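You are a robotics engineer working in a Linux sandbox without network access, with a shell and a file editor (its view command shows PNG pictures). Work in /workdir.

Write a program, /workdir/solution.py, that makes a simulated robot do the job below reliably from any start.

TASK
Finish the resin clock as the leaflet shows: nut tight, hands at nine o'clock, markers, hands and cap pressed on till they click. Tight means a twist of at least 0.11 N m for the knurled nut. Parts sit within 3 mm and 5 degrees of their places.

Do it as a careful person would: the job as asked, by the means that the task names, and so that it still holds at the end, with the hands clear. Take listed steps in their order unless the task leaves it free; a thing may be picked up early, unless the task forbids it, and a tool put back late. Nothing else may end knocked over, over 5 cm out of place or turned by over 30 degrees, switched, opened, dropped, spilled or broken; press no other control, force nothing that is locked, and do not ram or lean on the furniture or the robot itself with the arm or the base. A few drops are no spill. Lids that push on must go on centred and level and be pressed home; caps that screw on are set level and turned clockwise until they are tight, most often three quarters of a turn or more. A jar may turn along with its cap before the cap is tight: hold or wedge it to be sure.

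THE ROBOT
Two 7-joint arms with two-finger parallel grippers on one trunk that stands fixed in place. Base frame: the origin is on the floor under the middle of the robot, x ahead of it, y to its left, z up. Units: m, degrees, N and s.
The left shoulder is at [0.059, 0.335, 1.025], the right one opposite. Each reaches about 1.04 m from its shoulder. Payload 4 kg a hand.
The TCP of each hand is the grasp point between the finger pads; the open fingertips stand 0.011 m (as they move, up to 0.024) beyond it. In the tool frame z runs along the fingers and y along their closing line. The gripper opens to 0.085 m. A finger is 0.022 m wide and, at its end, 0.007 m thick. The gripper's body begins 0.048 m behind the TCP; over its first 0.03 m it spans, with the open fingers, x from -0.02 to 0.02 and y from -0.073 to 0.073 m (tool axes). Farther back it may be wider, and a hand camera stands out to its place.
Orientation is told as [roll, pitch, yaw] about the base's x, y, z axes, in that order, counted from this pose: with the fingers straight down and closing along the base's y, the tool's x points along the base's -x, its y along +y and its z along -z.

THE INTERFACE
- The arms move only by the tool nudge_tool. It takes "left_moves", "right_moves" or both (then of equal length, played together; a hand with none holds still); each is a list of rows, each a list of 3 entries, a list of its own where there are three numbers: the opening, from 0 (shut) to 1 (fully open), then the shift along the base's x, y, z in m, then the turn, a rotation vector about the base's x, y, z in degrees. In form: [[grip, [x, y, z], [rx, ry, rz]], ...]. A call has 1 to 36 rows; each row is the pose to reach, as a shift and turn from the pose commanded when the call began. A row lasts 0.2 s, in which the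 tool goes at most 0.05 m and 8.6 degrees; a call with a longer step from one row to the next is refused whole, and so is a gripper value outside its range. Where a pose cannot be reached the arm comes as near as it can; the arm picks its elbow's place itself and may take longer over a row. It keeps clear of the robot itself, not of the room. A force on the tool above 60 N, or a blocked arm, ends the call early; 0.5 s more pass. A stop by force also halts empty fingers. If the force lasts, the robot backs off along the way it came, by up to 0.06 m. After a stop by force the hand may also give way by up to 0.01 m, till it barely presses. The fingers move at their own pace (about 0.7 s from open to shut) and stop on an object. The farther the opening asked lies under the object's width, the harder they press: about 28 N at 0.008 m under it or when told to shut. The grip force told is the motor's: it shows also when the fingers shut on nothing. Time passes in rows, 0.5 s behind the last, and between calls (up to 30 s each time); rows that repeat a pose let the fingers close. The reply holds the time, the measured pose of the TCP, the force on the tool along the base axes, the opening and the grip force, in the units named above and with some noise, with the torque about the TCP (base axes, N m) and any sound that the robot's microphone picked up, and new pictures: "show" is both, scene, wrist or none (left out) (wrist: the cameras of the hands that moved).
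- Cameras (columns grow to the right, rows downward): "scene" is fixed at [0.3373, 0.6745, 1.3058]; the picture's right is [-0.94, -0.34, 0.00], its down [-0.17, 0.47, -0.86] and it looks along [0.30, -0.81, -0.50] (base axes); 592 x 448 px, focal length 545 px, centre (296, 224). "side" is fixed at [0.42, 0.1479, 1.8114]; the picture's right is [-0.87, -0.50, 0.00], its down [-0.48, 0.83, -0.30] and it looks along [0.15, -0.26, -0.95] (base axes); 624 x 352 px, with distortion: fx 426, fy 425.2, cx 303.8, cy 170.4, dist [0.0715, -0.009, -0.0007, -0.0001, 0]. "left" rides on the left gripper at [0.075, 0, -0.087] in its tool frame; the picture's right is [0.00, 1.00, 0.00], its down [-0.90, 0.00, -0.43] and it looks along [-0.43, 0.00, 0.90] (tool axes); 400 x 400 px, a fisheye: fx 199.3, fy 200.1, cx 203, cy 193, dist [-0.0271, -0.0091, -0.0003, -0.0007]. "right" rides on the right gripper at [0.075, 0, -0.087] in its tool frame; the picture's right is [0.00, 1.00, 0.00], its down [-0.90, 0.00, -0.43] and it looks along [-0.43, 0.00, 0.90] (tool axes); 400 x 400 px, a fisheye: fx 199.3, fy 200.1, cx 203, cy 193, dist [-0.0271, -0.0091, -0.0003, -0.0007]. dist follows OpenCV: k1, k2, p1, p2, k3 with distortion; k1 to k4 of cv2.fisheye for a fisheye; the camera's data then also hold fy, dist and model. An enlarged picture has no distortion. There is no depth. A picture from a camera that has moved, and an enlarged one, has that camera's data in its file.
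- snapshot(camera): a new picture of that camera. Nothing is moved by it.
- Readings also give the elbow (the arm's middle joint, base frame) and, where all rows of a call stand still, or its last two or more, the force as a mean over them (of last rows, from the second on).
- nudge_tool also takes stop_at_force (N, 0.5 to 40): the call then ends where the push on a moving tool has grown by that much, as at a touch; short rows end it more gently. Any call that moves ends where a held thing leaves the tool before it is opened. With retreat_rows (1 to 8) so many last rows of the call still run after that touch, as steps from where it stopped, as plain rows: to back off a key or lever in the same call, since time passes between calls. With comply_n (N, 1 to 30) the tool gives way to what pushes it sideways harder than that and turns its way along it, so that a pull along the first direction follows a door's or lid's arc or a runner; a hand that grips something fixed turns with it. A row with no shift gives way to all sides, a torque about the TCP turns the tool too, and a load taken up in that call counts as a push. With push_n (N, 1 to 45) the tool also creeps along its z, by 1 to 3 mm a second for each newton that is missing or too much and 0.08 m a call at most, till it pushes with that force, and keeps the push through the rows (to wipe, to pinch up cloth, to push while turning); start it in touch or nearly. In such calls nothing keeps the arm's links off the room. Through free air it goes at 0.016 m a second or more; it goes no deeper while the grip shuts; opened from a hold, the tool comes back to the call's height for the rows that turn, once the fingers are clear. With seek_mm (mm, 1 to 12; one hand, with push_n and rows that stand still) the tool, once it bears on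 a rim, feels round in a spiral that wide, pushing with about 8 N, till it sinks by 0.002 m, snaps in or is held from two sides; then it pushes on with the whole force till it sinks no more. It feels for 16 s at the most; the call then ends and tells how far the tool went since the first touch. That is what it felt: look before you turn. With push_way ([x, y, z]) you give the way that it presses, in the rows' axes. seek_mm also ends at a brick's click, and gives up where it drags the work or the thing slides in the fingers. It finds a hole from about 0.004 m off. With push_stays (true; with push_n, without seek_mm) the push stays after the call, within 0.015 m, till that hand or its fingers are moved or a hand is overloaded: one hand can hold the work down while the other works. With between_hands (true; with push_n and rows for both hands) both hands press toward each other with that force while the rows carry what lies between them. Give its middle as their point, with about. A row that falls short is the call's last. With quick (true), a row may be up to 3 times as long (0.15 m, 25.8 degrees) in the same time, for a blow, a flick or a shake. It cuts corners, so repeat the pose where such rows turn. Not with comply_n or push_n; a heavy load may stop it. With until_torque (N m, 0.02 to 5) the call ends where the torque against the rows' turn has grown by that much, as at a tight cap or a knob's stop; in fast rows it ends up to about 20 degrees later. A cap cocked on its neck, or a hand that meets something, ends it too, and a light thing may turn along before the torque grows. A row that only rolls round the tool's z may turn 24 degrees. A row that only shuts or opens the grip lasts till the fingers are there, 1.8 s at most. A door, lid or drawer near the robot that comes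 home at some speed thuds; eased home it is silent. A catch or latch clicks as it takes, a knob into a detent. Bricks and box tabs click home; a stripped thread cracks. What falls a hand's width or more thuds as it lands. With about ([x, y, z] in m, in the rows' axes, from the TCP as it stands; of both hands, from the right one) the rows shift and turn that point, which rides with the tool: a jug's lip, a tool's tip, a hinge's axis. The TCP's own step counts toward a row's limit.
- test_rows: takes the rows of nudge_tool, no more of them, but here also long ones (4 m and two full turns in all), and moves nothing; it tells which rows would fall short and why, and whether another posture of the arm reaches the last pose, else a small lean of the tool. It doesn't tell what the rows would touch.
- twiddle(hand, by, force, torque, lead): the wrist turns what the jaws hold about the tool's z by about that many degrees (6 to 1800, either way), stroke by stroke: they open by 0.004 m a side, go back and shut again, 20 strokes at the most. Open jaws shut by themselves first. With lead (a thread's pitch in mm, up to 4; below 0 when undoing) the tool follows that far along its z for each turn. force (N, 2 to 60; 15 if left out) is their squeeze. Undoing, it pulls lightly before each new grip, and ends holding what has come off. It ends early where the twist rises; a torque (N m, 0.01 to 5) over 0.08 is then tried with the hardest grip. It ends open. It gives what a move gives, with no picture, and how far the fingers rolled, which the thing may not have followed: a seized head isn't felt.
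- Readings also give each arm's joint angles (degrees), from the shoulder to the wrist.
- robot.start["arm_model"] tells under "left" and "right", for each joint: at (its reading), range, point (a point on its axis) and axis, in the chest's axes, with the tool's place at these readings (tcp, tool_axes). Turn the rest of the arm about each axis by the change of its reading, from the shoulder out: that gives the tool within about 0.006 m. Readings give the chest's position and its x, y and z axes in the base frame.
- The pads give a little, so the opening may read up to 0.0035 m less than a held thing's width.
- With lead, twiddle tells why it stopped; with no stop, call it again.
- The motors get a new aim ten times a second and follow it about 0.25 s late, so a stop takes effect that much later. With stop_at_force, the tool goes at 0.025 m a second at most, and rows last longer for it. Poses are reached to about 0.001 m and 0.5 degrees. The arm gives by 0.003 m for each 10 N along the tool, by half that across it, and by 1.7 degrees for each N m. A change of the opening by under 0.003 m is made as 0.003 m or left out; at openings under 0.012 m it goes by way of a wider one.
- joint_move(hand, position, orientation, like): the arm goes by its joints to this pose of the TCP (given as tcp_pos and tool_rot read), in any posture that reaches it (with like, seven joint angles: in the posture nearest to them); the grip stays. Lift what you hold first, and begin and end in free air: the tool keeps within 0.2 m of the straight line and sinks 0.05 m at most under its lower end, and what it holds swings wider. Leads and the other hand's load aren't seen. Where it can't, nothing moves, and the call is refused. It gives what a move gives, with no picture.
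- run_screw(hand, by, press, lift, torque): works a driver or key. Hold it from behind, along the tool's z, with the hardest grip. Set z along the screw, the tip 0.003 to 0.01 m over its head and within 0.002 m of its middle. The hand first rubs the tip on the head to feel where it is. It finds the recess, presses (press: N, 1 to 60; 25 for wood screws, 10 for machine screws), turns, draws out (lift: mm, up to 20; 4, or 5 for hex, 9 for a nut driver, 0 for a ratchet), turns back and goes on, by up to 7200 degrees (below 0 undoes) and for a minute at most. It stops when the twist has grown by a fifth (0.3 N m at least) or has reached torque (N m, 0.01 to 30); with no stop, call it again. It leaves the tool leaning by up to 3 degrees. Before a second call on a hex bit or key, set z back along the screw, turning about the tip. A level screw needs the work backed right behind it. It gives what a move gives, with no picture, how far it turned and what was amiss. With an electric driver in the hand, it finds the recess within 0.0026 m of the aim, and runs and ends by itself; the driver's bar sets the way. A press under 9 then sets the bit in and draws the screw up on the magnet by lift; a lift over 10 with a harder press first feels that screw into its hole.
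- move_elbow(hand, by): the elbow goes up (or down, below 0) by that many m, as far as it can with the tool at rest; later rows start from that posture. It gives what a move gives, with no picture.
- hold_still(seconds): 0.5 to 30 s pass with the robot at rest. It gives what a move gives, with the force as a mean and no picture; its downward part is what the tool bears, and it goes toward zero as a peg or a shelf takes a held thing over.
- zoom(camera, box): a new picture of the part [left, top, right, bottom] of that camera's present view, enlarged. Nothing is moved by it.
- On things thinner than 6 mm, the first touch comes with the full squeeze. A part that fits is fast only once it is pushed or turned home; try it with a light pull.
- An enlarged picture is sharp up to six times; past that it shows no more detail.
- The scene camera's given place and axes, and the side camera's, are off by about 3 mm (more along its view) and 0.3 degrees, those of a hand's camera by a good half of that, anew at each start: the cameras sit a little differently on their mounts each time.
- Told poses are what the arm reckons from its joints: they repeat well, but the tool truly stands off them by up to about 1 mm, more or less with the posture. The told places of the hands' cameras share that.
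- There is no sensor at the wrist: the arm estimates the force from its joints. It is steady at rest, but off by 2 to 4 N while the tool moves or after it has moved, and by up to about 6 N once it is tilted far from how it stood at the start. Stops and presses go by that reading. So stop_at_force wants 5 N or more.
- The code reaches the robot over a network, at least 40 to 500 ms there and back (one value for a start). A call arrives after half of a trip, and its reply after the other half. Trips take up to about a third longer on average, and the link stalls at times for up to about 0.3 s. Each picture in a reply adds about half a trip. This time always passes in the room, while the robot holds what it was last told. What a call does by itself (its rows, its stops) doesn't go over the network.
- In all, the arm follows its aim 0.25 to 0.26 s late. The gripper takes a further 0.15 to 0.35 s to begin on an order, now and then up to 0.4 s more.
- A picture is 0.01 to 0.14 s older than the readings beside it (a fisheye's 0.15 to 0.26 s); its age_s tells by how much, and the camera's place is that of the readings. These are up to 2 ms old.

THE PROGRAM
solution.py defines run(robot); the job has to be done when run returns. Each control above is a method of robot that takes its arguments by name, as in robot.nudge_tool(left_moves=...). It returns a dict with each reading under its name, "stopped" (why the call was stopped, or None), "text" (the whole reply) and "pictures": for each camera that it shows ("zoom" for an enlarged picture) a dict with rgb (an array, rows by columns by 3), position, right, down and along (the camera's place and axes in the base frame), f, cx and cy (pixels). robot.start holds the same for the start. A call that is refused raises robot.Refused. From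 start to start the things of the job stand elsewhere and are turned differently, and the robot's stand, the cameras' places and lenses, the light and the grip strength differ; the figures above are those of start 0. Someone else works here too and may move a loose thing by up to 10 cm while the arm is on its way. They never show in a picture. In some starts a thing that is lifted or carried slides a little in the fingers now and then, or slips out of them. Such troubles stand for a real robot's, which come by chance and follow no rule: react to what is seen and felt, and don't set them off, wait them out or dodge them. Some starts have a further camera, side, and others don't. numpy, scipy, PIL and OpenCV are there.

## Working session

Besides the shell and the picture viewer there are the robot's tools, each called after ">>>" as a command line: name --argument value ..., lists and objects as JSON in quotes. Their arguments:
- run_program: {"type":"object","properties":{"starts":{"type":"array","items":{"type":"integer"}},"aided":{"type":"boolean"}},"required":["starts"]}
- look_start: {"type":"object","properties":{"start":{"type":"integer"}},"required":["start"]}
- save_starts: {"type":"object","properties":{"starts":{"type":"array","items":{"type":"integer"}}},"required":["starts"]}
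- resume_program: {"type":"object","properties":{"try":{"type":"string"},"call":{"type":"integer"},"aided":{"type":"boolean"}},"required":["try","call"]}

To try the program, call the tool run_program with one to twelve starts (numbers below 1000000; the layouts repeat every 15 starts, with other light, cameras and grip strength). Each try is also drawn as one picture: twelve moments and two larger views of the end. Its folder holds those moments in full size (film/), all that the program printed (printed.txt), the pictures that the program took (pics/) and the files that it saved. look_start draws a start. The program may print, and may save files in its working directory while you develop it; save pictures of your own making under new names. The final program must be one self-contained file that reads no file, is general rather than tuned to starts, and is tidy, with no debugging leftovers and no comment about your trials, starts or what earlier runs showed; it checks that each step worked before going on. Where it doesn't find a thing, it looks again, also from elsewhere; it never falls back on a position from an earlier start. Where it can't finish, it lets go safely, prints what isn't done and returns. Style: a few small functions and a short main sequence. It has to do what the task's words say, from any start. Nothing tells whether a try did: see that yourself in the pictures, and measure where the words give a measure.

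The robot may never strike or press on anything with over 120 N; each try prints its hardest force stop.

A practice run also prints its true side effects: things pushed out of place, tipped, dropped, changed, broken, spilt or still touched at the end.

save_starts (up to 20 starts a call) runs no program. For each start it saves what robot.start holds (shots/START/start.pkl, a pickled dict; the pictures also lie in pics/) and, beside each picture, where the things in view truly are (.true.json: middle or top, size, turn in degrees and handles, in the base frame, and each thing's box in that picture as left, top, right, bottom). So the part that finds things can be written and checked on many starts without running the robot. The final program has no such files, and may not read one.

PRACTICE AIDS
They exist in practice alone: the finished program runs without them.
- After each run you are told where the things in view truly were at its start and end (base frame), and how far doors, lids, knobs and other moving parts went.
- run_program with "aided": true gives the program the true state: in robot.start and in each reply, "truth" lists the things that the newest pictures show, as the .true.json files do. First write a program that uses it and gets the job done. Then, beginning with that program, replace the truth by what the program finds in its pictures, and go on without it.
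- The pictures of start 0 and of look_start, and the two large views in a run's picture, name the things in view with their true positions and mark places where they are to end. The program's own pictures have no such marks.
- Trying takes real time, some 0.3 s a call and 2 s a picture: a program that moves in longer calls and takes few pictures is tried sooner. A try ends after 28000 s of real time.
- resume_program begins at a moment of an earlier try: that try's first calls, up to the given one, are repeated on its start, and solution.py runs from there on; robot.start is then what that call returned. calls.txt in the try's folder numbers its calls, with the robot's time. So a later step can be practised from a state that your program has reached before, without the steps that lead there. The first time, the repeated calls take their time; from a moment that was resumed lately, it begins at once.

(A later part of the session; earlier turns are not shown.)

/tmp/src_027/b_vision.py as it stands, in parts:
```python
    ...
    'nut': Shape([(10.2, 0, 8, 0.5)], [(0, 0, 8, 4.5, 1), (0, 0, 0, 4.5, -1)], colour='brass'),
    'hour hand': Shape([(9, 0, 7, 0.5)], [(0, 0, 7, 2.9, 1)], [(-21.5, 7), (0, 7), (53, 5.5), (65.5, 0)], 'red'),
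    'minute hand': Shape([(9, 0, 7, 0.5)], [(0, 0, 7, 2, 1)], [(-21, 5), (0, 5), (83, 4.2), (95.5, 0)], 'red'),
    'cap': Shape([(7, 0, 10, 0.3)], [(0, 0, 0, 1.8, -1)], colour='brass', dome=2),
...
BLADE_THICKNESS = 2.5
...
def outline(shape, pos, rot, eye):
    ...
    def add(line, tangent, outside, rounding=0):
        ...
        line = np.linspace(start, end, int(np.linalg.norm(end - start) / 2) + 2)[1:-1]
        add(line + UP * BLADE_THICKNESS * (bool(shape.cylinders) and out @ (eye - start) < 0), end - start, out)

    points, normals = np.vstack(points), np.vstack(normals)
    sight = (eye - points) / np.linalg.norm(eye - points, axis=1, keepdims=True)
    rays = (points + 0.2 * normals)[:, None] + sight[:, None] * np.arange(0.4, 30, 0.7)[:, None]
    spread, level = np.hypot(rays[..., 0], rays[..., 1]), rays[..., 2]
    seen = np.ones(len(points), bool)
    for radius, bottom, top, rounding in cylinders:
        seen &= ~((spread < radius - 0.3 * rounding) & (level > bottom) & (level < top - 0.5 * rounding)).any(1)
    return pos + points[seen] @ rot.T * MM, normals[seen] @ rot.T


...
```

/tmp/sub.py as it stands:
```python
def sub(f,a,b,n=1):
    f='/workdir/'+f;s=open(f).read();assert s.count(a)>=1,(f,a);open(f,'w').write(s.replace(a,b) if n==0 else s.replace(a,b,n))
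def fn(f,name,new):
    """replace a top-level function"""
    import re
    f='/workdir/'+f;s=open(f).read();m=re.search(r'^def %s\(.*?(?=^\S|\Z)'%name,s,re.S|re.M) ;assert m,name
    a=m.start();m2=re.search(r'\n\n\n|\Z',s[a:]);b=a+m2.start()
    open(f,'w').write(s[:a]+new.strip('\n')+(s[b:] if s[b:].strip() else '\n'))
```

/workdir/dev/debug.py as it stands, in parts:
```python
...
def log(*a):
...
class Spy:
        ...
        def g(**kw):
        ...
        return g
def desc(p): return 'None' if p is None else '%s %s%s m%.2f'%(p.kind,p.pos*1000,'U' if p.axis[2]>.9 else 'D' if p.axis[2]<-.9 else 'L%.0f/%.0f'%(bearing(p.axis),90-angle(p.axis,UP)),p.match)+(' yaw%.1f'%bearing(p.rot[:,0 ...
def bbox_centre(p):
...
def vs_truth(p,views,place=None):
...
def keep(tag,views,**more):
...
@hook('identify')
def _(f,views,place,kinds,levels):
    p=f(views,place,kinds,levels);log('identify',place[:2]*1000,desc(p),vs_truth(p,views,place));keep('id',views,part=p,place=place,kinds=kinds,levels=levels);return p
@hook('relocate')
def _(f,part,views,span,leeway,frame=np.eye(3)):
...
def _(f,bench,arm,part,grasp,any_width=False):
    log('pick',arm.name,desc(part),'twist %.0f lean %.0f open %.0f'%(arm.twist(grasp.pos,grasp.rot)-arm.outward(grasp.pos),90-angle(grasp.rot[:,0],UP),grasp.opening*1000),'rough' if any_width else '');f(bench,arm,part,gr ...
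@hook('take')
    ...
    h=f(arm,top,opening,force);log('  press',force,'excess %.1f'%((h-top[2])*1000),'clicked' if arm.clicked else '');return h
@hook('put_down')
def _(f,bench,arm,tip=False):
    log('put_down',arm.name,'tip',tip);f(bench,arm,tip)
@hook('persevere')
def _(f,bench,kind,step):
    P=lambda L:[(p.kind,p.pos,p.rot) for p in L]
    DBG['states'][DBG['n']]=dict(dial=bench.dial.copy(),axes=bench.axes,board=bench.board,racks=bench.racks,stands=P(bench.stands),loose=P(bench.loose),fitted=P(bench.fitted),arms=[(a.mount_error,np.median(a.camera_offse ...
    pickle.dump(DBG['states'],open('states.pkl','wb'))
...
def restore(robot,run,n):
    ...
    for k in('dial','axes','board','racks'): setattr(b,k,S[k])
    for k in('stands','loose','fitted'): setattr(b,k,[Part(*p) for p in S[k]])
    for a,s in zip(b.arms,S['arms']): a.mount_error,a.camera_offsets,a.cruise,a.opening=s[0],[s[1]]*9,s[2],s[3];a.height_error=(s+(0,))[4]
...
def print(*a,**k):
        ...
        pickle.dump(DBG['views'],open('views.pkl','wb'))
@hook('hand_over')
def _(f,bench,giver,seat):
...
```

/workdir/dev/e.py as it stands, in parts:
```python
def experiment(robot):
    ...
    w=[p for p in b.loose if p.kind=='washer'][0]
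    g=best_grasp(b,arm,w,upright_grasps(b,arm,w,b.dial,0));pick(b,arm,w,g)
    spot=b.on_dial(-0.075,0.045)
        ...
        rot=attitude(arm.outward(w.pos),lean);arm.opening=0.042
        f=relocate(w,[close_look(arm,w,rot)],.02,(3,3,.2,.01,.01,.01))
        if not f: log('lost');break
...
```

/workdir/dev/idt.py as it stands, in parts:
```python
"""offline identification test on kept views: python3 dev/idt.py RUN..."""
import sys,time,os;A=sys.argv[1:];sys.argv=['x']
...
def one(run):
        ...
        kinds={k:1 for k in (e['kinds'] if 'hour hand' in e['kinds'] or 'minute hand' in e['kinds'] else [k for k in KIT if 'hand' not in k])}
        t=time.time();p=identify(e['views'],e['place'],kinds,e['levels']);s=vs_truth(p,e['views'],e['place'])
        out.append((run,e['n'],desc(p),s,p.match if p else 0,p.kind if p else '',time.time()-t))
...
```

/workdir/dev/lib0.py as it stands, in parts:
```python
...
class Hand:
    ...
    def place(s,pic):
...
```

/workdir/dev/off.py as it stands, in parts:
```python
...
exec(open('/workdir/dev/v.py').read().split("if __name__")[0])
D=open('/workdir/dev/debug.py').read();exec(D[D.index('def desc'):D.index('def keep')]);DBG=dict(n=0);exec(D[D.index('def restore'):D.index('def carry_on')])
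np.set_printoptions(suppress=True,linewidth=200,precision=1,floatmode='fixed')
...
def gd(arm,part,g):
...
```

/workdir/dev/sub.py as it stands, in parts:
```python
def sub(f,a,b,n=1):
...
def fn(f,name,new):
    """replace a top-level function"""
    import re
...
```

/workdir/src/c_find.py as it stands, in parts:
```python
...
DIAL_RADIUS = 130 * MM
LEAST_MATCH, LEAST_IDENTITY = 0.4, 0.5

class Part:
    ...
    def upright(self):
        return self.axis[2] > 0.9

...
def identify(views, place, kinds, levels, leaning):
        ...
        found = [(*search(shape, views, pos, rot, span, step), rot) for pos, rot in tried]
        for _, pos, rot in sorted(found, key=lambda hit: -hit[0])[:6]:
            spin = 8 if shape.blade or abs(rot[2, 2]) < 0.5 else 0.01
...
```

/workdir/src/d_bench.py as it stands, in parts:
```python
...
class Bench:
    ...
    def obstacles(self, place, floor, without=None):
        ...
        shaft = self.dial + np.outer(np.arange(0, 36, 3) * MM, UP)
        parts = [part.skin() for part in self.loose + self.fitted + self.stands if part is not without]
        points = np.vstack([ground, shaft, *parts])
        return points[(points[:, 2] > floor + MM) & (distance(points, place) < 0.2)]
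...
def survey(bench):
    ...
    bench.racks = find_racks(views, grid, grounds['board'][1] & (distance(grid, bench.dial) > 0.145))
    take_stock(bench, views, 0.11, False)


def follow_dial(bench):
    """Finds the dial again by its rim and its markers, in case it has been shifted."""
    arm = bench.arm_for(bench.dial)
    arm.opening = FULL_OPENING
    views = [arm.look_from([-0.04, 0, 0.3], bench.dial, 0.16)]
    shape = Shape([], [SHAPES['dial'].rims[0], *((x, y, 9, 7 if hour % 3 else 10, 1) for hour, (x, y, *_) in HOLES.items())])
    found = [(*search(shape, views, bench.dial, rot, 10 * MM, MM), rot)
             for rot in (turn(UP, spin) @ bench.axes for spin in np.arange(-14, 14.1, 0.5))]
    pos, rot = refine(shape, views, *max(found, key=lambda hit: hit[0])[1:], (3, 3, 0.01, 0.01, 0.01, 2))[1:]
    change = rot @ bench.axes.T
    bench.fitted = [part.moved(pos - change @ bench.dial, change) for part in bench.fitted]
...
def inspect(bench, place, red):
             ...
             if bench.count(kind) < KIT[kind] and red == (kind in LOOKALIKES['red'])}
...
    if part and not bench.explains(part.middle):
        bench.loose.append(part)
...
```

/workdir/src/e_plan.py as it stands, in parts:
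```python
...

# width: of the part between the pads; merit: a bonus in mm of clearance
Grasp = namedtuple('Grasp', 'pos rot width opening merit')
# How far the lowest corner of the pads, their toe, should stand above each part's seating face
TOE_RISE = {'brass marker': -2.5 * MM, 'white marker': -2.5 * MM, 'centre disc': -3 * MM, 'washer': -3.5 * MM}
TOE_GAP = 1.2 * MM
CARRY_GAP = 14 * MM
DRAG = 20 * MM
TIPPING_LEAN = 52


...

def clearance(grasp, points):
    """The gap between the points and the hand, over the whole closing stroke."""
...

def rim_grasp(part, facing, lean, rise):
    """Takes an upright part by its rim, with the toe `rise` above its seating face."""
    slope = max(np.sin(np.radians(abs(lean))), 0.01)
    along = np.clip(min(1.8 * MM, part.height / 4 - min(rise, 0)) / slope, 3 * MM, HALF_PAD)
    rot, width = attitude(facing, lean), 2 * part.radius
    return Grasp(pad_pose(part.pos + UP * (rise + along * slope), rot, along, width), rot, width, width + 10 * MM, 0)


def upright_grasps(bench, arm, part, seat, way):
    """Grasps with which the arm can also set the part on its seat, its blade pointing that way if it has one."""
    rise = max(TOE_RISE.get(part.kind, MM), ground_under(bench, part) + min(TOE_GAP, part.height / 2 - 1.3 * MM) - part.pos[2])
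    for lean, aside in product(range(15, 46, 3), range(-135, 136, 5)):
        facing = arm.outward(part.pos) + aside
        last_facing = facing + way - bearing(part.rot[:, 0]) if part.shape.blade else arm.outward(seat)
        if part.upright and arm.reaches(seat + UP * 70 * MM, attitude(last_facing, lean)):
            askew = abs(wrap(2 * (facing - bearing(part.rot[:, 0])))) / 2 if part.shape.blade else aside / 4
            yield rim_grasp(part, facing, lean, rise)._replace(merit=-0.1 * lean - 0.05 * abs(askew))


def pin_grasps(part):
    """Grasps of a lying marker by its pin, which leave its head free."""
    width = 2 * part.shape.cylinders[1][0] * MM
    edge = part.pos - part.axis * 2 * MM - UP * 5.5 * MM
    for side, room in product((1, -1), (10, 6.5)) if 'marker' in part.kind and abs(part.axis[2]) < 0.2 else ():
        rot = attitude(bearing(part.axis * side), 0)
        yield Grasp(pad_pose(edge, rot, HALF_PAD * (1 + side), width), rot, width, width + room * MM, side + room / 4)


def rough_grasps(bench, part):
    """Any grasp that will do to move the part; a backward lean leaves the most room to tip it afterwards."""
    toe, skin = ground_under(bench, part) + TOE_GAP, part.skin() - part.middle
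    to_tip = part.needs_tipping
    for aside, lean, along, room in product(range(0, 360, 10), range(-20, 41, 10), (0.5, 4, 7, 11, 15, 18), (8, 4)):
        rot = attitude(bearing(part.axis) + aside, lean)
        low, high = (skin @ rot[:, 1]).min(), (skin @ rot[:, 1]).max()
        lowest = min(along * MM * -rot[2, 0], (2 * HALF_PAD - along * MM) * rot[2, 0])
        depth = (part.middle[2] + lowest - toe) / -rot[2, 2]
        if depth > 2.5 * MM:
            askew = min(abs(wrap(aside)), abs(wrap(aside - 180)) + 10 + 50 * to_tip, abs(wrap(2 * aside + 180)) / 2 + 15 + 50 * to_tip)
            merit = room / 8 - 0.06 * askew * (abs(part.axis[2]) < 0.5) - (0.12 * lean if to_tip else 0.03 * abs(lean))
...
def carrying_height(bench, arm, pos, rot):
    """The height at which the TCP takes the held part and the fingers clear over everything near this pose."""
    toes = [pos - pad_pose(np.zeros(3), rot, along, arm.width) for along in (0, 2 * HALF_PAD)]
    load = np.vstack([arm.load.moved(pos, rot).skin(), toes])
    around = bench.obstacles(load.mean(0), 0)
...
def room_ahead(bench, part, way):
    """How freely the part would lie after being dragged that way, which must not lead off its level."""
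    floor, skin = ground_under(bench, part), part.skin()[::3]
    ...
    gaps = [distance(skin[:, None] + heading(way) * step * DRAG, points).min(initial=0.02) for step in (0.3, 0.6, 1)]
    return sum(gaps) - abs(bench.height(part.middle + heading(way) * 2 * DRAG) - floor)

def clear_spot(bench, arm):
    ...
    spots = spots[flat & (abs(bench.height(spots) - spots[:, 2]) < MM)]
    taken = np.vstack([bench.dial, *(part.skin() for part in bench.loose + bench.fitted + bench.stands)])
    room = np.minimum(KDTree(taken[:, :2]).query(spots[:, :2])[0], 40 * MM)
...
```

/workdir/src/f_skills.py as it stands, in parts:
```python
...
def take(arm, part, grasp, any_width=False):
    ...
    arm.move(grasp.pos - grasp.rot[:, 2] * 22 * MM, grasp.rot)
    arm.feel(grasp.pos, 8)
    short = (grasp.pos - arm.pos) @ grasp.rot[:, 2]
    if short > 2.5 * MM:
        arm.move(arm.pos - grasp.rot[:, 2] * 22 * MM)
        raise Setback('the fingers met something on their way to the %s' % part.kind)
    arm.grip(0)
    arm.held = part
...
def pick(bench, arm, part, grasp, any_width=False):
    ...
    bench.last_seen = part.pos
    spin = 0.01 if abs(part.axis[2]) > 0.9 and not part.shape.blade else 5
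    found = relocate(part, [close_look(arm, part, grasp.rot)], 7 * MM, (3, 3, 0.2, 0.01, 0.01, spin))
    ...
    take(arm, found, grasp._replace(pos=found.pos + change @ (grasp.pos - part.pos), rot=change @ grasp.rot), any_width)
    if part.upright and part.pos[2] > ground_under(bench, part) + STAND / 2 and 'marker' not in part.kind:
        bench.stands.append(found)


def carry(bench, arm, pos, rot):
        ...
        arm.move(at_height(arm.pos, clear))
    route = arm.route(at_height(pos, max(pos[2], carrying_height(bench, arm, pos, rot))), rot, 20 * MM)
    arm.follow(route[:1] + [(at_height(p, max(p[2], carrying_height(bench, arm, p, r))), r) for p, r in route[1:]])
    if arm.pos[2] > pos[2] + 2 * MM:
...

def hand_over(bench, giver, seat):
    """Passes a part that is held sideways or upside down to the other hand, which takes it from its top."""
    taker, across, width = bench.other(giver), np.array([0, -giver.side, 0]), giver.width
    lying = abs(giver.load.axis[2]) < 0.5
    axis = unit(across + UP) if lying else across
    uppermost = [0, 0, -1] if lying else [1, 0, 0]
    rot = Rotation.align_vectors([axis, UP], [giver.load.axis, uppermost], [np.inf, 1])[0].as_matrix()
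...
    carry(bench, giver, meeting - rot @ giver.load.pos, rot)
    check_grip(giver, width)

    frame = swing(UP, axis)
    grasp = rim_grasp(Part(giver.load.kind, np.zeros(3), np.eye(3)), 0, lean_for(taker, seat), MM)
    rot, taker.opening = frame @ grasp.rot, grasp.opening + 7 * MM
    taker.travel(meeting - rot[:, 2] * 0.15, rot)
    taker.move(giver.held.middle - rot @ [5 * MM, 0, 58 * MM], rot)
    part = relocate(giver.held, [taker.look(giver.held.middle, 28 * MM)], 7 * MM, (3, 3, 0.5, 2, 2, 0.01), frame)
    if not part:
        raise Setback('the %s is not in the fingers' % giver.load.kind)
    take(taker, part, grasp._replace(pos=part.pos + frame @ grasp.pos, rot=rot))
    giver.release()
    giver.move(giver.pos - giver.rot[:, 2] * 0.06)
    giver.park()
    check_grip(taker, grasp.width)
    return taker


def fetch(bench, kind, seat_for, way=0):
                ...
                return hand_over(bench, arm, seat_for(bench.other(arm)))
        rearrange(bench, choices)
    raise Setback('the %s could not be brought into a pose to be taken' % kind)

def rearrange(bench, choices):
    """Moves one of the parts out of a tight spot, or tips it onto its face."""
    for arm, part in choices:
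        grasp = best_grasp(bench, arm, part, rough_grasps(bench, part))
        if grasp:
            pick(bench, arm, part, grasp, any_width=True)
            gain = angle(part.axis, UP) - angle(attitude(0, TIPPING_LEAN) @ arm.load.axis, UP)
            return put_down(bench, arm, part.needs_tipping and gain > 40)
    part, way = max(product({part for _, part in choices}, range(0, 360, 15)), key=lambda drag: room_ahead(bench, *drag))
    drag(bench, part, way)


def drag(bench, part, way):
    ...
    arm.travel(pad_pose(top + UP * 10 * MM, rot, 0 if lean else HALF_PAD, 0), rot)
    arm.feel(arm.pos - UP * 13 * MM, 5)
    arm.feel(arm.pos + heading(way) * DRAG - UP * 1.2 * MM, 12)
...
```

View /workdir/pics/a.png

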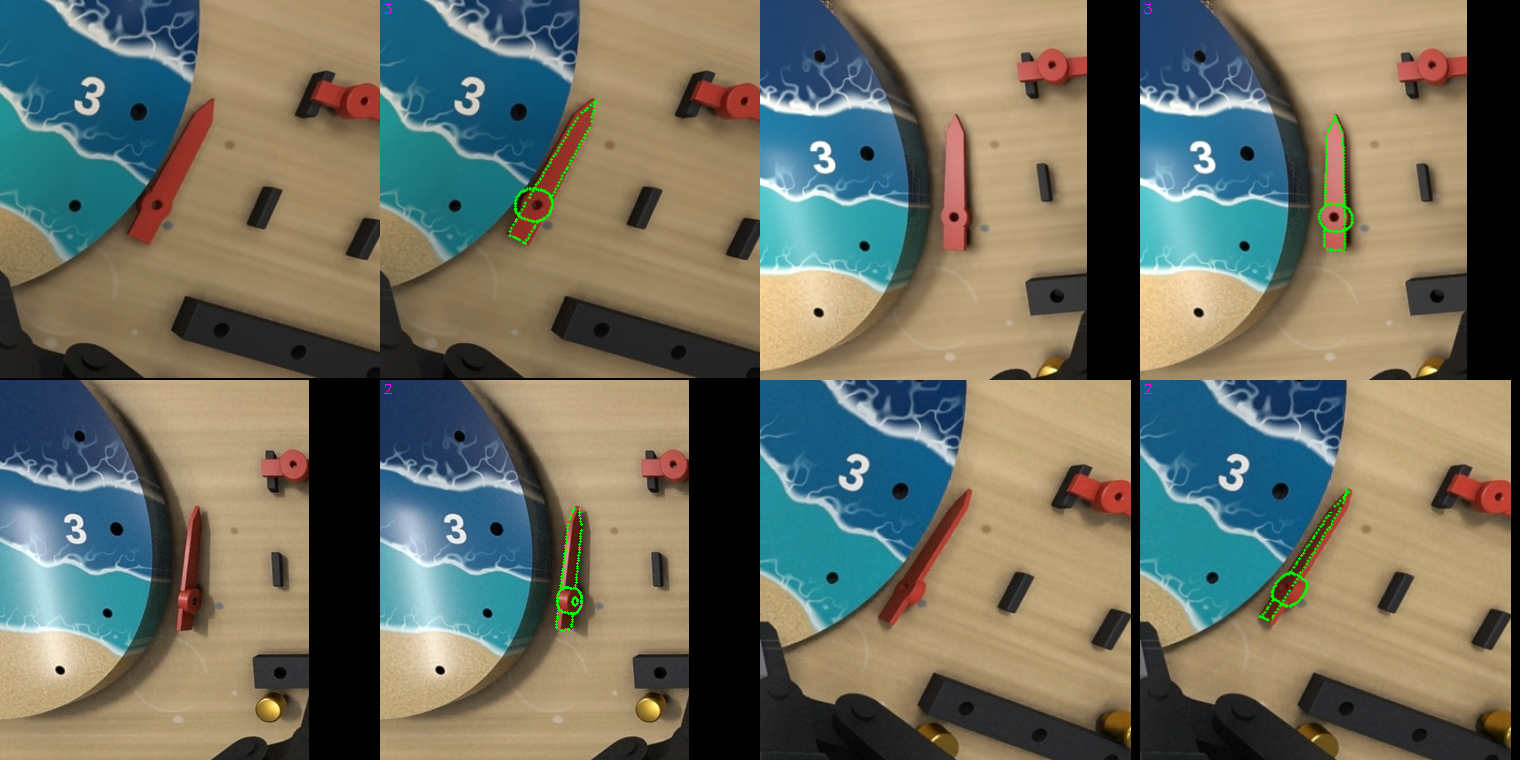

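```bash
cd /workdir; cat > /tmp/p5.py <<'EOF'
exec(open('/workdir/dev/sub.py').read())
B='src/b_vision.py'
sub(B,'''[(0, 0, 7, 2.9, 1)], [(-21.5, 7), (0, 7), (53, 5.5), (65.5, 0)], 'red'),''','''[(0, 0, 7, 2.9, 1), (0, 0, 0, 2.9, -1)],
                       [(-21.5, 7), (0, 7), (53, 5.5), (65.5, 0)], 'red'),''')
sub(B,'''[(0, 0, 7, 2, 1)], [(-21, 5), (0, 5), (83, 4.2), (95.5, 0)], 'red'),''','''[(0, 0, 7, 2, 1), (0, 0, 0, 2, -1)],
                         [(-21, 5), (0, 5), (83, 4.2), (95.5, 0)], 'red'),''')
sub(B,'''        add(line + UP * BLADE_THICKNESS * (bool(shape.cylinders) and out @ (eye - start) < 0), end - start, out)

    points, normals = np.vstack(points), np.vstack(normals)
    sight = (eye - points) / np.linalg.norm(eye - points, axis=1, keepdims=True)
    rays = (points + 0.2 * normals)[:, None] + sight[:, None] * np.arange(0.4, 30, 0.7)[:, None]
    spread, level = np.hypot(rays[..., 0], rays[..., 1]), rays[..., 2]
    seen = np.ones(len(points), bool)
    for radius, bottom, top, rounding in cylinders:
        seen &= ~((spread < radius - 0.3 * rounding) & (level > bottom) & (level < top - 0.5 * rounding)).any(1)
    return pos + points[seen] @ rot.T * MM, normals[seen] @ rot.T
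''','''        if cylinders:
            upper = (out @ (eye - start) < 0) == (eye[2] > 0)
            line = line[np.linalg.norm(line, axis=1) > cylinders[0][0]] + UP * BLADE_THICKNESS * upper
        add(line, end - start, out)

    points, normals = np.vstack(points), np.vstack(normals)
    seen = ~hidden(shape, points + 0.2 * normals, eye)
    return pos + points[seen] @ rot.T * MM, normals[seen] @ rot.T


def hidden(shape, points, eye):
    """Which of the points the shape itself hides from the eye."""
    sight = (eye - points) / np.linalg.norm(eye - points, axis=1, keepdims=True)
    x, y, z = (points[:, None] + sight[:, None] * np.arange(0.4, 30, 0.7)[:, None]).T
    inside = np.zeros(x.shape, bool)
    for radius, bottom, top, rounding in shape.cylinders:
        inside |= (np.hypot(x, y) < radius - 0.3 * rounding) & (z > bottom) & (z < top - shape.dome - 0.5 * rounding)
    if shape.blade and shape.cylinders:
        inside |= ((abs(y) < np.interp(x, *np.array(shape.blade).T, 0, 0) - 0.5) & (z > -0.7) & (z < BLADE_THICKNESS)
                   & (np.hypot(x, y) > shape.cylinders[0][0] - 1))
    return inside.any(0)
''')
EOF
python3 /tmp/p5.py; python3 /tmp/t3.py
```

```text
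[[ 666.8 -269.6  759.1]
 [ 750.5 -283.4  753.5]] (400, 400, 3) [[0.71, -0.277, 0.755]]
0 m0.68 s0.60 [ 687.8 -272.4  756.9] tilt 12
1 m0.66 s0.60 [ 687.6 -272.8  756.2] tilt 12
2 m0.70 s0.60 [ 687.9 -273.3  761.2] tilt 74
3 m0.80 s0.76 [ 688.2 -272.2  759.5] tilt 171
4 m0.63 s0.55 [ 687.7 -273.3  758.4] tilt 64
5 m0.68 s0.57 [ 687.7 -272.4  756.9] tilt 12
6 m0.52 s0.44 [ 723.5 -277.9  753.3] tilt 22
7 m0.51 s0.46 [ 734.7 -280.9  750.6] tilt 45
8 m0.53 s0.48 [ 725.9 -280.0  756.1] tilt 90
9 m0.54 s0.51 [ 723.4 -277.1  755.4] tilt 155
10 m0.54 s0.44 [ 728.8 -275.3  753.0] tilt 96
11 m0.50 s0.43 [ 724.9 -276.9  755.2] tilt 5
[[ 662.8 -216.8  763.4]
 [ 746.8 -231.2  757.3]] (400, 400, 3) [[0.705, -0.226, 0.76]]
0 m0.67 s0.52 [ 682.7 -217.2  762.9] tilt 31
1 m0.66 s0.67 [ 683.6 -219.9  758.3] tilt 30
2 m0.79 s0.61 [ 684.5 -218.5  761.1] tilt 88
3 m0.72 s0.64 [ 685.0 -217.8  760.2] tilt 154
4 m0.72 s0.60 [ 683.3 -220.7  761.0] tilt 91
5 m0.65 s0.57 [ 682.8 -218.5  758.0] tilt 25
6 m0.58 s0.48 [ 736.5 -223.6  760.0] tilt 19
7 m0.59 s0.50 [ 726.4 -227.5  752.9] tilt 51
8 m0.63 s0.56 [ 731.1 -223.5  759.5] tilt 81
9 m0.60 s0.51 [ 728.3 -225.9  755.5] tilt 152
10 m0.62 s0.56 [ 725.0 -223.8  753.6] tilt 87
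11 m0.56 s0.52 [ 729.3 -221.6  757.2] tilt 31
```

View /workdir/pics/a.png

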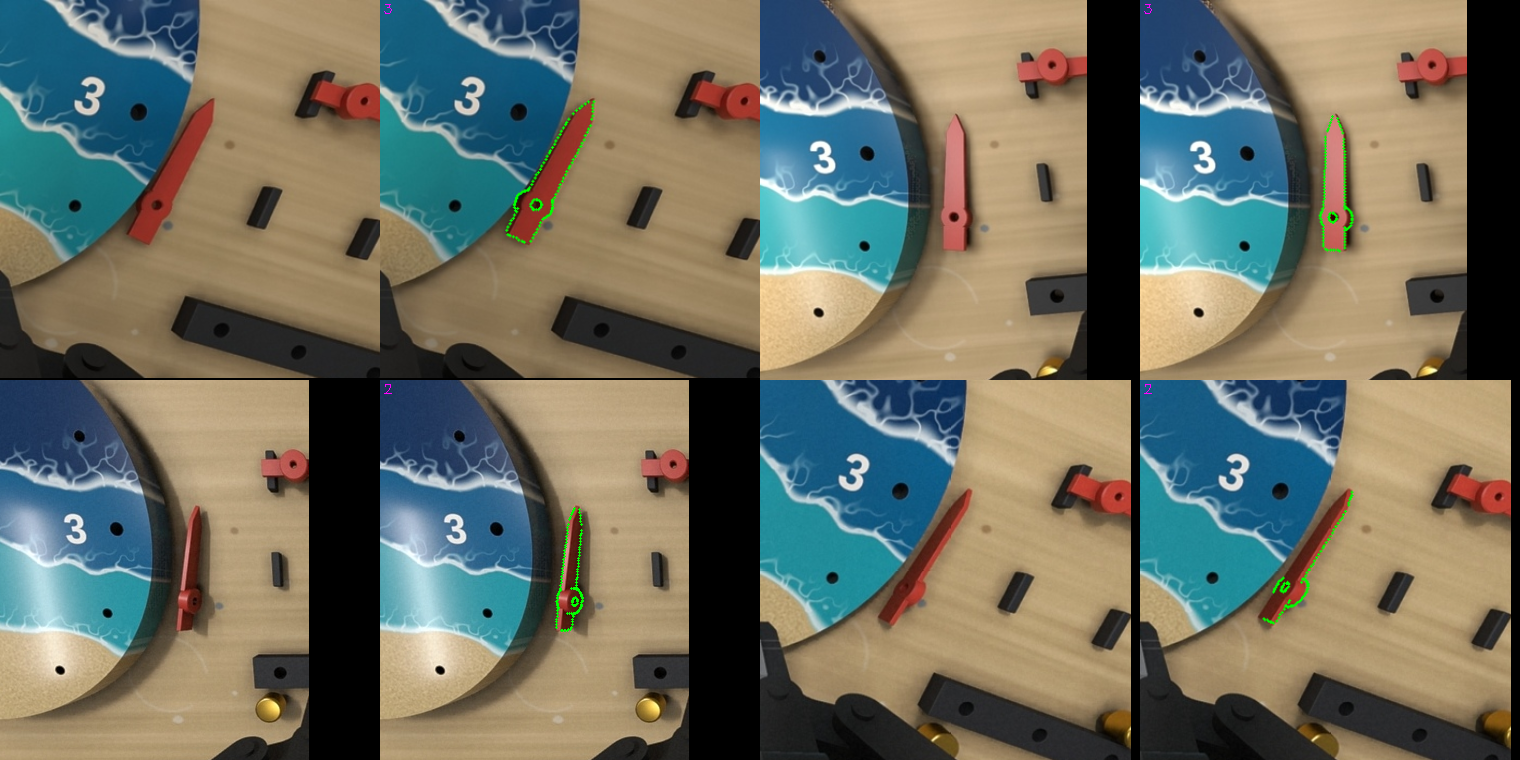

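```bash
cd /workdir; cat > /tmp/p6.py <<'EOF'
exec(open('/workdir/dev/sub.py').read())
B,C,D,E,F,G=['src/%s.py'%n for n in('b_vision','c_find','d_bench','e_plan','f_skills','g_run')]
sub(B,'''        inside |= ((abs(y) < np.interp(x, *np.array(shape.blade).T, 0, 0) - 0.5) & (z > -0.7) & (z < BLADE_THICKNESS)
                   & (np.hypot(x, y) > shape.cylinders[0][0] - 1))''','''        joint = abs(np.hypot(x, y) - shape.cylinders[0][0]) < 1
        inside |= (abs(y) < np.interp(x, *np.array(shape.blade).T, 0, 0) - 0.5) & (z > -0.7 * joint) & (z < BLADE_THICKNESS)''')
sub(C,'return self.axis[2] > 0.9','return self.axis[2] > 0.8')
sub(C,'key=lambda hit: -hit[0])[:6]:','key=lambda hit: -hit[0])[:14 if leaning else 6]:')
sub(D,'''        parts = [part.skin() for part in self.loose + self.fitted + self.stands if part is not without]
        points = np.vstack([ground, shaft, *parts])''','''        parts = [part.skin() for part in self.loose + self.fitted if part is not without]
        points = np.vstack([ground, shaft, *self.stands, *parts])''')
sub(D,'''    take_stock(bench, views, 0.11, False)

''','''    take_stock(bench, views, 0.11, False)
    bench.stands = [stand_under(bench, part) for part in bench.loose
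                    if 'marker' not in part.kind and part.upright and part.pos[2] > bench.height(part.pos) + STAND / 2]


def stand_under(bench, part):
    """Points on the two bars on which a flat part is laid out."""
    along = part.rot[:, 0] if part.shape.blade else bench.axes[:, 1]
    bars = (-16, 0.7 * part.shape.blade[-1][0]) if part.shape.blade else np.array([-0.47, 0.47]) * part.radius / MM
    return np.array([part.pos + (along * (bar + x) + np.cross(UP, along) * y) * MM
                     for bar in bars for x in (-2.5, 0, 2.5) for y in range(-12, 13, 2)])

''')
sub(D,'''    part = identify(views, place, kinds, bench.levels(place, 14 * MM))
''','''    part = identify(views, place, kinds, bench.levels(place, 14 * MM), False)
    if bench.last_seen is not None and not (part and part.match > SURE_IDENTITY):
        lost = {kind: 1 for kind in kinds if kind in bench.missing()}
        leaning = identify(views, place, lost, bench.levels(place, 25 * MM), True)
        part = max(part, leaning, key=lambda fit: fit.match * kinds[fit.kind] if fit else 0)
''')
sub(C,'LEAST_MATCH, LEAST_IDENTITY = 0.4, 0.5','LEAST_MATCH, LEAST_IDENTITY, SURE_IDENTITY = 0.4, 0.5, 0.72')
sub(E,'''# width: of the part between the pads; merit: a bonus in mm of clearance
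Grasp = namedtuple('Grasp', 'pos rot width opening merit')''','''# width: of the part between the pads; merit: a bonus in mm of clearance; grazing: the pads slide on the ground
Grasp = namedtuple('Grasp', 'pos rot width opening merit grazing', defaults=(0, False))''')
sub(E,'''TOE_RISE = {'brass marker': -2.5 * MM, 'white marker': -2.5 * MM, 'centre disc': -3 * MM, 'washer': -3.5 * MM}''','''TOE_RISE = {'brass marker': -2.5 * MM, 'white marker': -2.5 * MM, 'centre disc': -4.5 * MM, 'washer': -5 * MM,
            'hour hand': -MM, 'minute hand': -MM}''')
sub(E,'CARRY_GAP = 14','CARRY_GAP = 10')
sub(E,'TIPPING_LEAN = 52\n','')
sub(E,'''def clearance(''','''def pad_corners(pos, rot, width):
    """The outer corners of the pads' ends while they are a little wider open than `width`."""
    corners = product((-HALF_PAD, HALF_PAD), (-width / 2 - 12 * MM, width / 2 + 12 * MM), [tip_length(width)])
    return pos + np.array(list(corners)) @ rot.T


def clearance(''')
fn(E,'rim_grasp','''
def rim_grasp(part, facing, lean, rise):
    """Takes a part by its rim from its top, with the toe `rise` above its seating face."""
    along = min(np.interp(lean, [15, 30], [5, 3]) * MM, part.height - min(rise, 0))
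    rot, width = swing(UP, part.axis) @ attitude(facing, lean), 2 * part.radius
    edge = part.pos + part.axis * (rise + along * np.sin(np.radians(lean)))
    return Grasp(pad_pose(edge, rot, along, width), rot, width, width + 10 * MM)
''')
fn(E,'upright_grasps','''
def upright_grasps(bench, arm, part, seat, way):
    """Grasps with which the arm can also set the part on its seat, its blade pointing that way if it has one."""
    thin = part.height < 3 * MM
    floor = ground_under(bench, part) + (0 if thin else TOE_GAP)
    for lean, aside in product(range(15, 46, 3), range(-135, 136, 5)):
        facing = arm.outward(part.pos) + aside
        last_facing = facing + way - bearing(part.rot[:, 0]) if part.shape.blade else arm.outward(seat)
        if part.upright and arm.reaches(seat + UP * 70 * MM, attitude(last_facing, lean)):
            askew = abs(wrap(2 * (facing - bearing(part.rot[:, 0])))) / 2 if part.shape.blade else abs(aside) / 4
            least = (floor - pad_corners(*rim_grasp(part, facing, lean, 0)[:3])[:, 2].min()) / part.axis[2]
            for rise in {max(least, TOE_RISE.get(part.kind, MM)), max(least, min(MM, part.height - 4.5 * MM))}:
                if rise < part.height / 2:
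                    yield rim_grasp(part, facing, lean, 0 if thin and rise > 0 else rise)._replace(
                        merit=-0.1 * lean - 0.05 * askew - 0.4 * rise / MM, grazing=thin and rise == least)
''')
fn(E,'pin_grasps','''
def pin_grasps(part):
    """Grasps of a lying marker by its pin, which leave its head free."""
    if 'marker' in part.kind and abs(part.axis[2]) < 0.2:
        width = 2 * part.shape.cylinders[1][0] * MM
        edge = part.pos - part.axis * 2 * MM - UP * 5.5 * MM
        for side, room in product((1, -1), (10, 6.5)):
            rot = attitude(bearing(part.axis * side), 0)
            yield Grasp(pad_pose(edge, rot, HALF_PAD * (1 + side), width), rot, width, width + room * MM, side + room / 4)


def blade_grasps(bench, part):
    """Grasps of an upturned clock hand by its blade, which leave its hub free."""
    for side, lean, out in product((1, -1), (0, 8, 16, 24), (26, 36, 46)) if part.axis[2] < -0.8 else ():
        rot = attitude(bearing(part.rot[:, 0] * side), lean)
        width = 2 * np.interp(out, *np.array(part.shape.blade).T) * MM
        toe = part.pos + part.rot[:, 0] * (out + 10 * (side < 0)) * MM
        toe[2] = max(toe[2] - 7 * MM, ground_under(bench, part) + TOE_GAP / 2)
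        yield Grasp(pad_pose(toe, rot, 0, width), rot, width, width + 10 * MM, -0.1 * lean - 0.05 * out)
''')
sub(E,'''    toes = [pos - pad_pose(np.zeros(3), rot, along, arm.width) for along in (0, 2 * HALF_PAD)]
    load = np.vstack([arm.load.moved(pos, rot).skin(), toes])''','''    load = np.vstack([arm.load.moved(pos, rot).skin(), pad_corners(pos, rot, arm.width)])''')
sub(E,'''    return sum(gaps) - abs(bench.height(part.middle + heading(way) * 2 * DRAG) - floor)''','''    topples = part.shape.blade and abs(part.axis[2]) < 0.5 and heading(way) @ part.axis < -0.8
    return sum(gaps) - abs(bench.height(part.middle + heading(way) * 2 * DRAG) - floor) + 0.1 * bool(topples)''')
sub(E,'''    """How freely the part would lie after being dragged that way, which must not lead off its level."""''','''    """How freely the part would lie after being dragged that way; a clock hand on edge should topple face up."""''')
sub(E,'''*(part.skin() for part in bench.loose + bench.fitted + bench.stands)])''','''*bench.stands, *(part.skin() for part in bench.loose + bench.fitted)])''')
sub(F,'''    arm.feel(grasp.pos, 8)
    short = (grasp.pos - arm.pos) @ grasp.rot[:, 2]
    if short > 2.5 * MM:
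        arm.move(arm.pos - grasp.rot[:, 2] * 22 * MM)
        raise Setback('the fingers met something on their way to the %s' % part.kind)
    arm.grip(0)''','''    arm.feel(grasp.pos - UP * 3 * MM * grasp.grazing, 8)
    if (grasp.pos - arm.pos) @ grasp.rot[:, 2] > 3 * MM:
        arm.move(arm.pos - grasp.rot[:, 2] * 22 * MM)
        raise Setback('the fingers met something on their way to the %s' % part.kind)
    if grasp.grazing:
        arm.push(6)
        arm.opening = 0
        arm.push(3)
    arm.grip(0)''')
sub(F,'''    if part.upright and part.pos[2] > ground_under(bench, part) + STAND / 2 and 'marker' not in part.kind:
        bench.stands.append(found)
''','')
sub(F,'''spin = 0.01 if abs(part.axis[2]) > 0.9 and''','''spin = 0.01 if abs(part.axis[2]) > 0.99 and''')
sub(F,'''    route = arm.route(at_height(pos, max(pos[2], carrying_height(bench, arm, pos, rot))), rot, 20 * MM)
''','''    route = arm.route(pos, rot, 20 * MM)
''')
fn(F,'put_down','''
def put_down(bench, arm):
    """Sets the held part on a free spot, as nearly upright as it gets; a marker is laid down pointing away."""
    load = arm.load
    spot = bench.on_dial(-55 * MM, 0) if load.shape.blade else clear_spot(bench, arm)
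    tilt = 90 if 'marker' in load.kind and load.axis[2] > -0.68 else 0

    def awkward(rot):
        astray = (abs(rot @ load.rot[:, 0] @ bench.axes[:, 0]) if load.shape.blade
                  else -rot @ load.axis @ heading(arm.outward(spot)))
        return abs(angle(rot @ load.axis, UP) - tilt) + 20 * astray + 0.02 * angle(rot[:, 2], -UP)

    poses = [attitude(arm.outward(spot) + aside, lean) for aside in range(-120, 121, 10) for lean in range(-20, 53, 4)]
    rot = min((rot for rot in poses if arm.reaches(spot + UP * 30 * MM, rot)), key=awkward)
    skin = load.moved(np.zeros(3), rot).skin()
    lowest = np.vstack([skin, pad_corners(np.zeros(3), rot, arm.width)])[:, 2].min()
    pos = at_height(spot - (skin.min(0) + skin.max(0)) / 2, spot[2] - lowest)
    carry(bench, arm, pos + UP * 12 * MM, rot)
    arm.feel(pos - UP * MM, 6)
    arm.release()
    arm.rise()
    bench.last_seen = spot
    if not inspect(bench, spot, load.shape.colour == 'red'):
        look_around(bench)
''')
fn(F,'hand_over','''
def hand_over(bench, giver, seat):
    """Passes a part that is held sideways or upside down to the other hand, which takes it from its top."""
    taker, across, width = bench.other(giver), np.array([0, -giver.side, 0]), giver.width
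    lying = abs(giver.load.axis[2]) < 0.5
    axis = unit(across + UP) if lying else across
    uppermost = [0, 0, -1] if lying else [0, -giver.side, 0] if giver.load.shape.blade else [1, 0, 0]
    rot = Rotation.align_vectors([axis, UP], [giver.load.axis, uppermost], [np.inf, 1])[0].as_matrix()
    meeting = bench.on_dial(-0.07, 0, 0.045 if lying else max(0.11, 0.09 + (giver.hand_length + 0.06) * rot[2, 2]))
    carry(bench, giver, meeting - rot @ giver.load.pos, rot)
    check_grip(giver, width)

    grasp = rim_grasp(giver.held, 0, lean_for(taker, seat), MM)
    taker.opening = grasp.opening + 7 * MM
    taker.travel(meeting - grasp.rot[:, 2] * 0.15, grasp.rot)
    taker.move(giver.held.middle - grasp.rot @ [5 * MM, 0, 58 * MM], grasp.rot)
    leeway = (3, 3, 0.5, 2, 2, 5 if giver.load.shape.blade else 0.01)
    part = relocate(giver.held, [look_at(taker, giver.held)], 7 * MM, leeway, swing(UP, axis))
    if not part:
        raise Setback('the %s is not in the fingers' % giver.load.kind)
    take(taker, part, grasp._replace(pos=grasp.pos + part.pos - giver.held.pos))
    giver.release()
    giver.move(giver.pos - giver.rot[:, 2] * 0.06)
    giver.park()
    check_grip(taker, grasp.width)
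    return taker
''')
fn(F,'close_look','''
def look_at(arm, part):
    skin = part.skin()
    return arm.look(skin.mean(0), np.linalg.norm(skin - skin.mean(0), axis=1).max() * 0.8 + 16 * MM)


def close_look(arm, part, rot):
    """A picture of the part from just short of it, with the fingers already turned for the grasp."""
    arm.travel(part.middle - rot @ [5 * MM, 0, 58 * MM], rot)
    return look_at(arm, part)
''')
fn(F,'rearrange','''
def rearrange(bench, choices):
    """Moves one of the parts out of a tight spot, or turns it towards lying face up."""
    for arm, part in choices:
        grasp = best_grasp(bench, arm, part, (blade_grasps if part.shape.blade else rough_grasps)(bench, part))
        if grasp:
            pick(bench, arm, part, grasp, any_width=True)
            return put_down(bench, hand_over(bench, arm, bench.dial) if part.shape.blade else arm)
    part, way = max(product({part for _, part in choices}, range(0, 360, 15)), key=lambda drag: room_ahead(bench, *drag))
    drag(bench, part, way)
''')
sub(F,'''    arm.feel(arm.pos - UP * 13 * MM, 5)''','''    arm.feel(arm.pos - UP * (top[2] - part.middle[2] + 11 * MM), 5)''')
sub('dev/debug.py','''def _(f,bench,arm,tip=False):
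    log('put_down',arm.name,'tip',tip);f(bench,arm,tip)''','''def _(f,bench,arm):
    log('put_down',arm.name);f(bench,arm)''')
sub('dev/debug.py','stands=P(bench.stands)','stands=bench.stands')
sub('dev/debug.py','''for k in('stands','loose','fitted'): setattr(b,k,[Part(*p) for p in S[k]])''','''for k in('loose','fitted'): setattr(b,k,[Part(*p) for p in S[k]])
    b.stands=S['stands'] if S['stands'] and isinstance(S['stands'][0],np.ndarray) else [stand_under(b,p) for p in b.loose+[Part(*p) for p in S['stands']] if p.kind.split()[-1] in('disc','washer','hand')]''')
sub('dev/debug.py','''def _(f,views,place,kinds,levels):
    p=f(views,place,kinds,levels);log('identify',place[:2]*1000,desc(p),vs_truth(p,views,place));keep('id',views,part=p,place=place,kinds=kinds,levels=levels);return p''','''def _(f,views,place,kinds,levels,leaning):
    p=f(views,place,kinds,levels,leaning)
    if p or not leaning: log('identify'+' LEAN'*leaning,place[:2]*1000,desc(p),vs_truth(p,views,place));keep('id',views,part=p,place=place,kinds=kinds,levels=levels)
    return p''')
sub('dev/debug.py',"""'U' if p.axis[2]>.9 else 'D' if p.axis[2]<-.9 else 'L%.0f/%.0f'%(bearing(p.axis),90-angle(p.axis,UP))""","""'U' if p.axis[2]>.995 else 'D' if p.axis[2]<-.995 else 'L%.0f/t%.0f'%(bearing(p.axis),angle(p.axis,UP))""")
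sub('dev/debug.py',"""'rough' if any_width else '')""","""'rough' if any_width else 'rise %.1f'%(1e3*(pad_corners(*grasp[:3])[:2].mean(0)-part.pos)@part.axis),'grazing'*int(grasp.grazing))""")
sub('dev/idt.py',"kinds,e['levels'])","kinds,e['levels'],False)")
EOF
python3 /tmp/p6.py; ./build.sh d; cat > /tmp/t4.py <<'EOF'
exec(open('/workdir/dev/off.py').read())
def show(b,p,t=''):
    out=[]
    for a in b.arms:
        t0=time.time();g=best_grasp(b,a,p,upright_grasps(b,a,p,b.dial,pointing(b,p.kind)))
        if g is None and p.shape.blade: g=best_grasp(b,a,p,blade_grasps(b,p))
        out.append(gd(a,p,g)+(' rise %.1f gr %d'%(1e3*(pad_corners(*g[:3])[:2].mean(0)-p.pos)@p.axis,g.grazing) if g else '')+' %.1fs'%(time.time()-t0))
    print(t,p.kind,'tilt %.0f'%angle(p.axis,UP),' | '.join(out))
for run in ('028_start25','028_start35','025_start4'):
    b=restore(Fake,run,min(pickle.load(open('/workdir/runs/%s/states.pkl'%run,'rb'))));b.loose=[p for p in b.loose if 'marker' not in p.kind]
    for p in b.loose: show(b,p)
for run,n0,ns in (('028_start28',928,(945,)),('028_start35',162,(184,)),('028_start35',508,(526,555)),('028_start32',645,(666,701)),('028_start31',632,(649,)),('028_start31',200,(220,))):
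    b=restore(Fake,run,n0)
    for e in load(run):
        if e['tag']=='id' and e['n'] in ns:
            lost={k:1 for k,w in e['kinds'].items() if w==1};p=max(identify(e['views'],e['place'],lost,e['levels'],False),identify(e['views'],e['place'],lost,e['levels'],True),key=lambda p:p.match if p else 0)
            b.loose=[q for q in b.loose if q.kind!=p.kind];show(b,p,'%d m%.2f'%(e['n'],p.match))
for side in (1,-1):
    ax=np.array([0,-side,0]);la=np.array([-.2,0,.98])
    print(side,Rotation.align_vectors([ax,UP],[la,[0,-side,0]],[np.inf,1])[0].as_matrix()[:,0])
EOF
OMP_NUM_THREADS=1 python3 /tmp/t4.py
```

```text
1656 solution.py
 washer tilt 0 left facing 1 lean 21 along 5.8 depth 4.2 w 25.0 open 35.0 rise -5.0 gr 0 0.4s | right facing 4 lean 36 along 5.5 depth 3.4 w 25.0 open 35.0 rise -5.0 gr 0 0.5s
 nut tilt 1 left facing -10 lean 21 along 4.7 depth 1.4 w 20.4 open 30.4 rise 1.0 gr 0 0.2s | right facing 34 lean 30 along 3.7 depth 1.3 w 20.4 open 30.4 rise 1.0 gr 0 0.3s
 centre disc tilt 1 left facing -19 lean 21 along 6.2 depth 5.1 w 42.0 open 52.0 rise -4.5 gr 0 0.3s | right facing 30 lean 24 along 6.0 depth 5.0 w 42.0 open 52.0 rise -4.5 gr 0 0.3s
 cap tilt 0 None 0.3s | right facing 2 lean 18 along 5.4 depth 2.5 w 14.0 open 24.0 rise 1.0 gr 0 0.4s
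 minute hand tilt 1 None 0.2s | right facing -91 lean 14 along 5.8 depth 3.1 w 18.0 open 28.0 rise -1.0 gr 0 0.3s
 hour hand tilt 0 None 0.1s | right facing -92 lean 15 along 5.8 depth 3.1 w 18.0 open 28.0 rise -1.0 gr 0 0.3s
 washer tilt 0 left facing -0 lean 15 along 6.2 depth 4.5 w 25.0 open 35.0 rise -5.0 gr 0 0.4s | right facing 6 lean 45 along 5.7 depth 2.7 w 25.0 open 35.0 rise -5.0 gr 0 0.4s
 centre disc tilt 0 left facing -16 lean 15 along 6.5 depth 5.5 w 42.0 open 52.0 rise -4.5 gr 0 0.4s | right facing 32 lean 27 along 5.9 depth 4.9 w 42.0 open 52.0 rise -4.5 gr 0 0.4s
 nut tilt 0 left facing 5 lean 15 along 5.4 depth 1.6 w 20.4 open 30.4 rise 1.0 gr 0 0.3s | None 0.3s
 cap tilt 0 None 0.3s | right facing 2 lean 15 along 5.7 depth 2.6 w 14.0 open 24.0 rise 1.0 gr 0 0.3s
 hour hand tilt 1 None 0.1s | right facing -92 lean 16 along 5.8 depth 3.1 w 18.0 open 28.0 rise -1.0 gr 0 0.2s
 minute hand tilt 1 None 0.2s | right facing -87 lean 14 along 5.8 depth 3.1 w 18.0 open 28.0 rise -1.0 gr 0 0.2s
 washer tilt 0 left facing -1 lean 15 along 6.2 depth 4.5 w 25.0 open 35.0 rise -5.0 gr 0 0.5s | right facing 6 lean 45 along 5.7 depth 2.7 w 25.0 open 35.0 rise -5.0 gr 0 0.6s
 centre disc tilt 1 left facing -16 lean 15 along 6.5 depth 5.5 w 42.0 open 52.0 rise -4.5 gr 0 0.4s | right facing 32 lean 27 along 5.9 depth 4.9 w 42.0 open 52.0 rise -4.5 gr 0 0.3s
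 nut tilt 0 left facing -6 lean 15 along 5.4 depth 1.6 w 20.4 open 30.4 rise 1.0 gr 0 0.4s | right facing 39 lean 45 along 3.6 depth 0.6 w 20.4 open 30.4 rise 1.0 gr 0 0.4s
 cap tilt 92 None 0.0s | None 0.0s
 minute hand tilt 1 None 0.2s | right facing -87 lean 14 along 5.8 depth 3.1 w 18.0 open 28.0 rise -1.0 gr 0 0.3s
 hour hand tilt 0 None 0.1s | right facing -92 lean 15 along 5.8 depth 3.1 w 18.0 open 28.0 rise -1.0 gr 0 0.3s
945 m0.73 washer tilt 26 left facing -7 lean 52 along 2.3 depth 0.2 w 25.0 open 35.0 rise -0.2 gr 1 0.2s | right facing -7 lean 52 along 2.4 depth 0.2 w 25.0 open 35.0 rise -0.3 gr 1 0.3s
184 m0.81 centre disc tilt 17 left facing -44 lean 4 along 4.9 depth -0.2 w 42.0 open 52.0 rise 1.4 gr 0 0.3s | right facing 68 lean 40 along 4.5 depth 1.6 w 42.0 open 52.0 rise -0.8 gr 0 0.3s
526 m0.76 hour hand tilt 89 None 0.0s | None 0.0s
555 m0.76 hour hand tilt 89 None 0.0s | None 0.0s
666 m0.69 hour hand tilt 10 None 0.1s | right facing -50 lean 22 along 5.5 depth 1.8 w 18.0 open 28.0 rise 0.4 gr 0 0.5s
701 m0.73 hour hand tilt 171 None 0.0s | None 0.1s
649 m0.72 minute hand tilt 22 None 0.1s | None 1.5s
220 m0.65 washer tilt 0 left facing -28 lean 21 along 3.1 depth 0.8 w 25.0 open 35.0 rise -0.8 gr 1 0.2s | right facing 24 lean 15 along 3.1 depth 1.1 w 25.0 open 35.0 rise -0.8 gr 1 0.2s
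1 [-1.0  0.2  0.0]
-1 [-1.0 -0.2  0.0]
```

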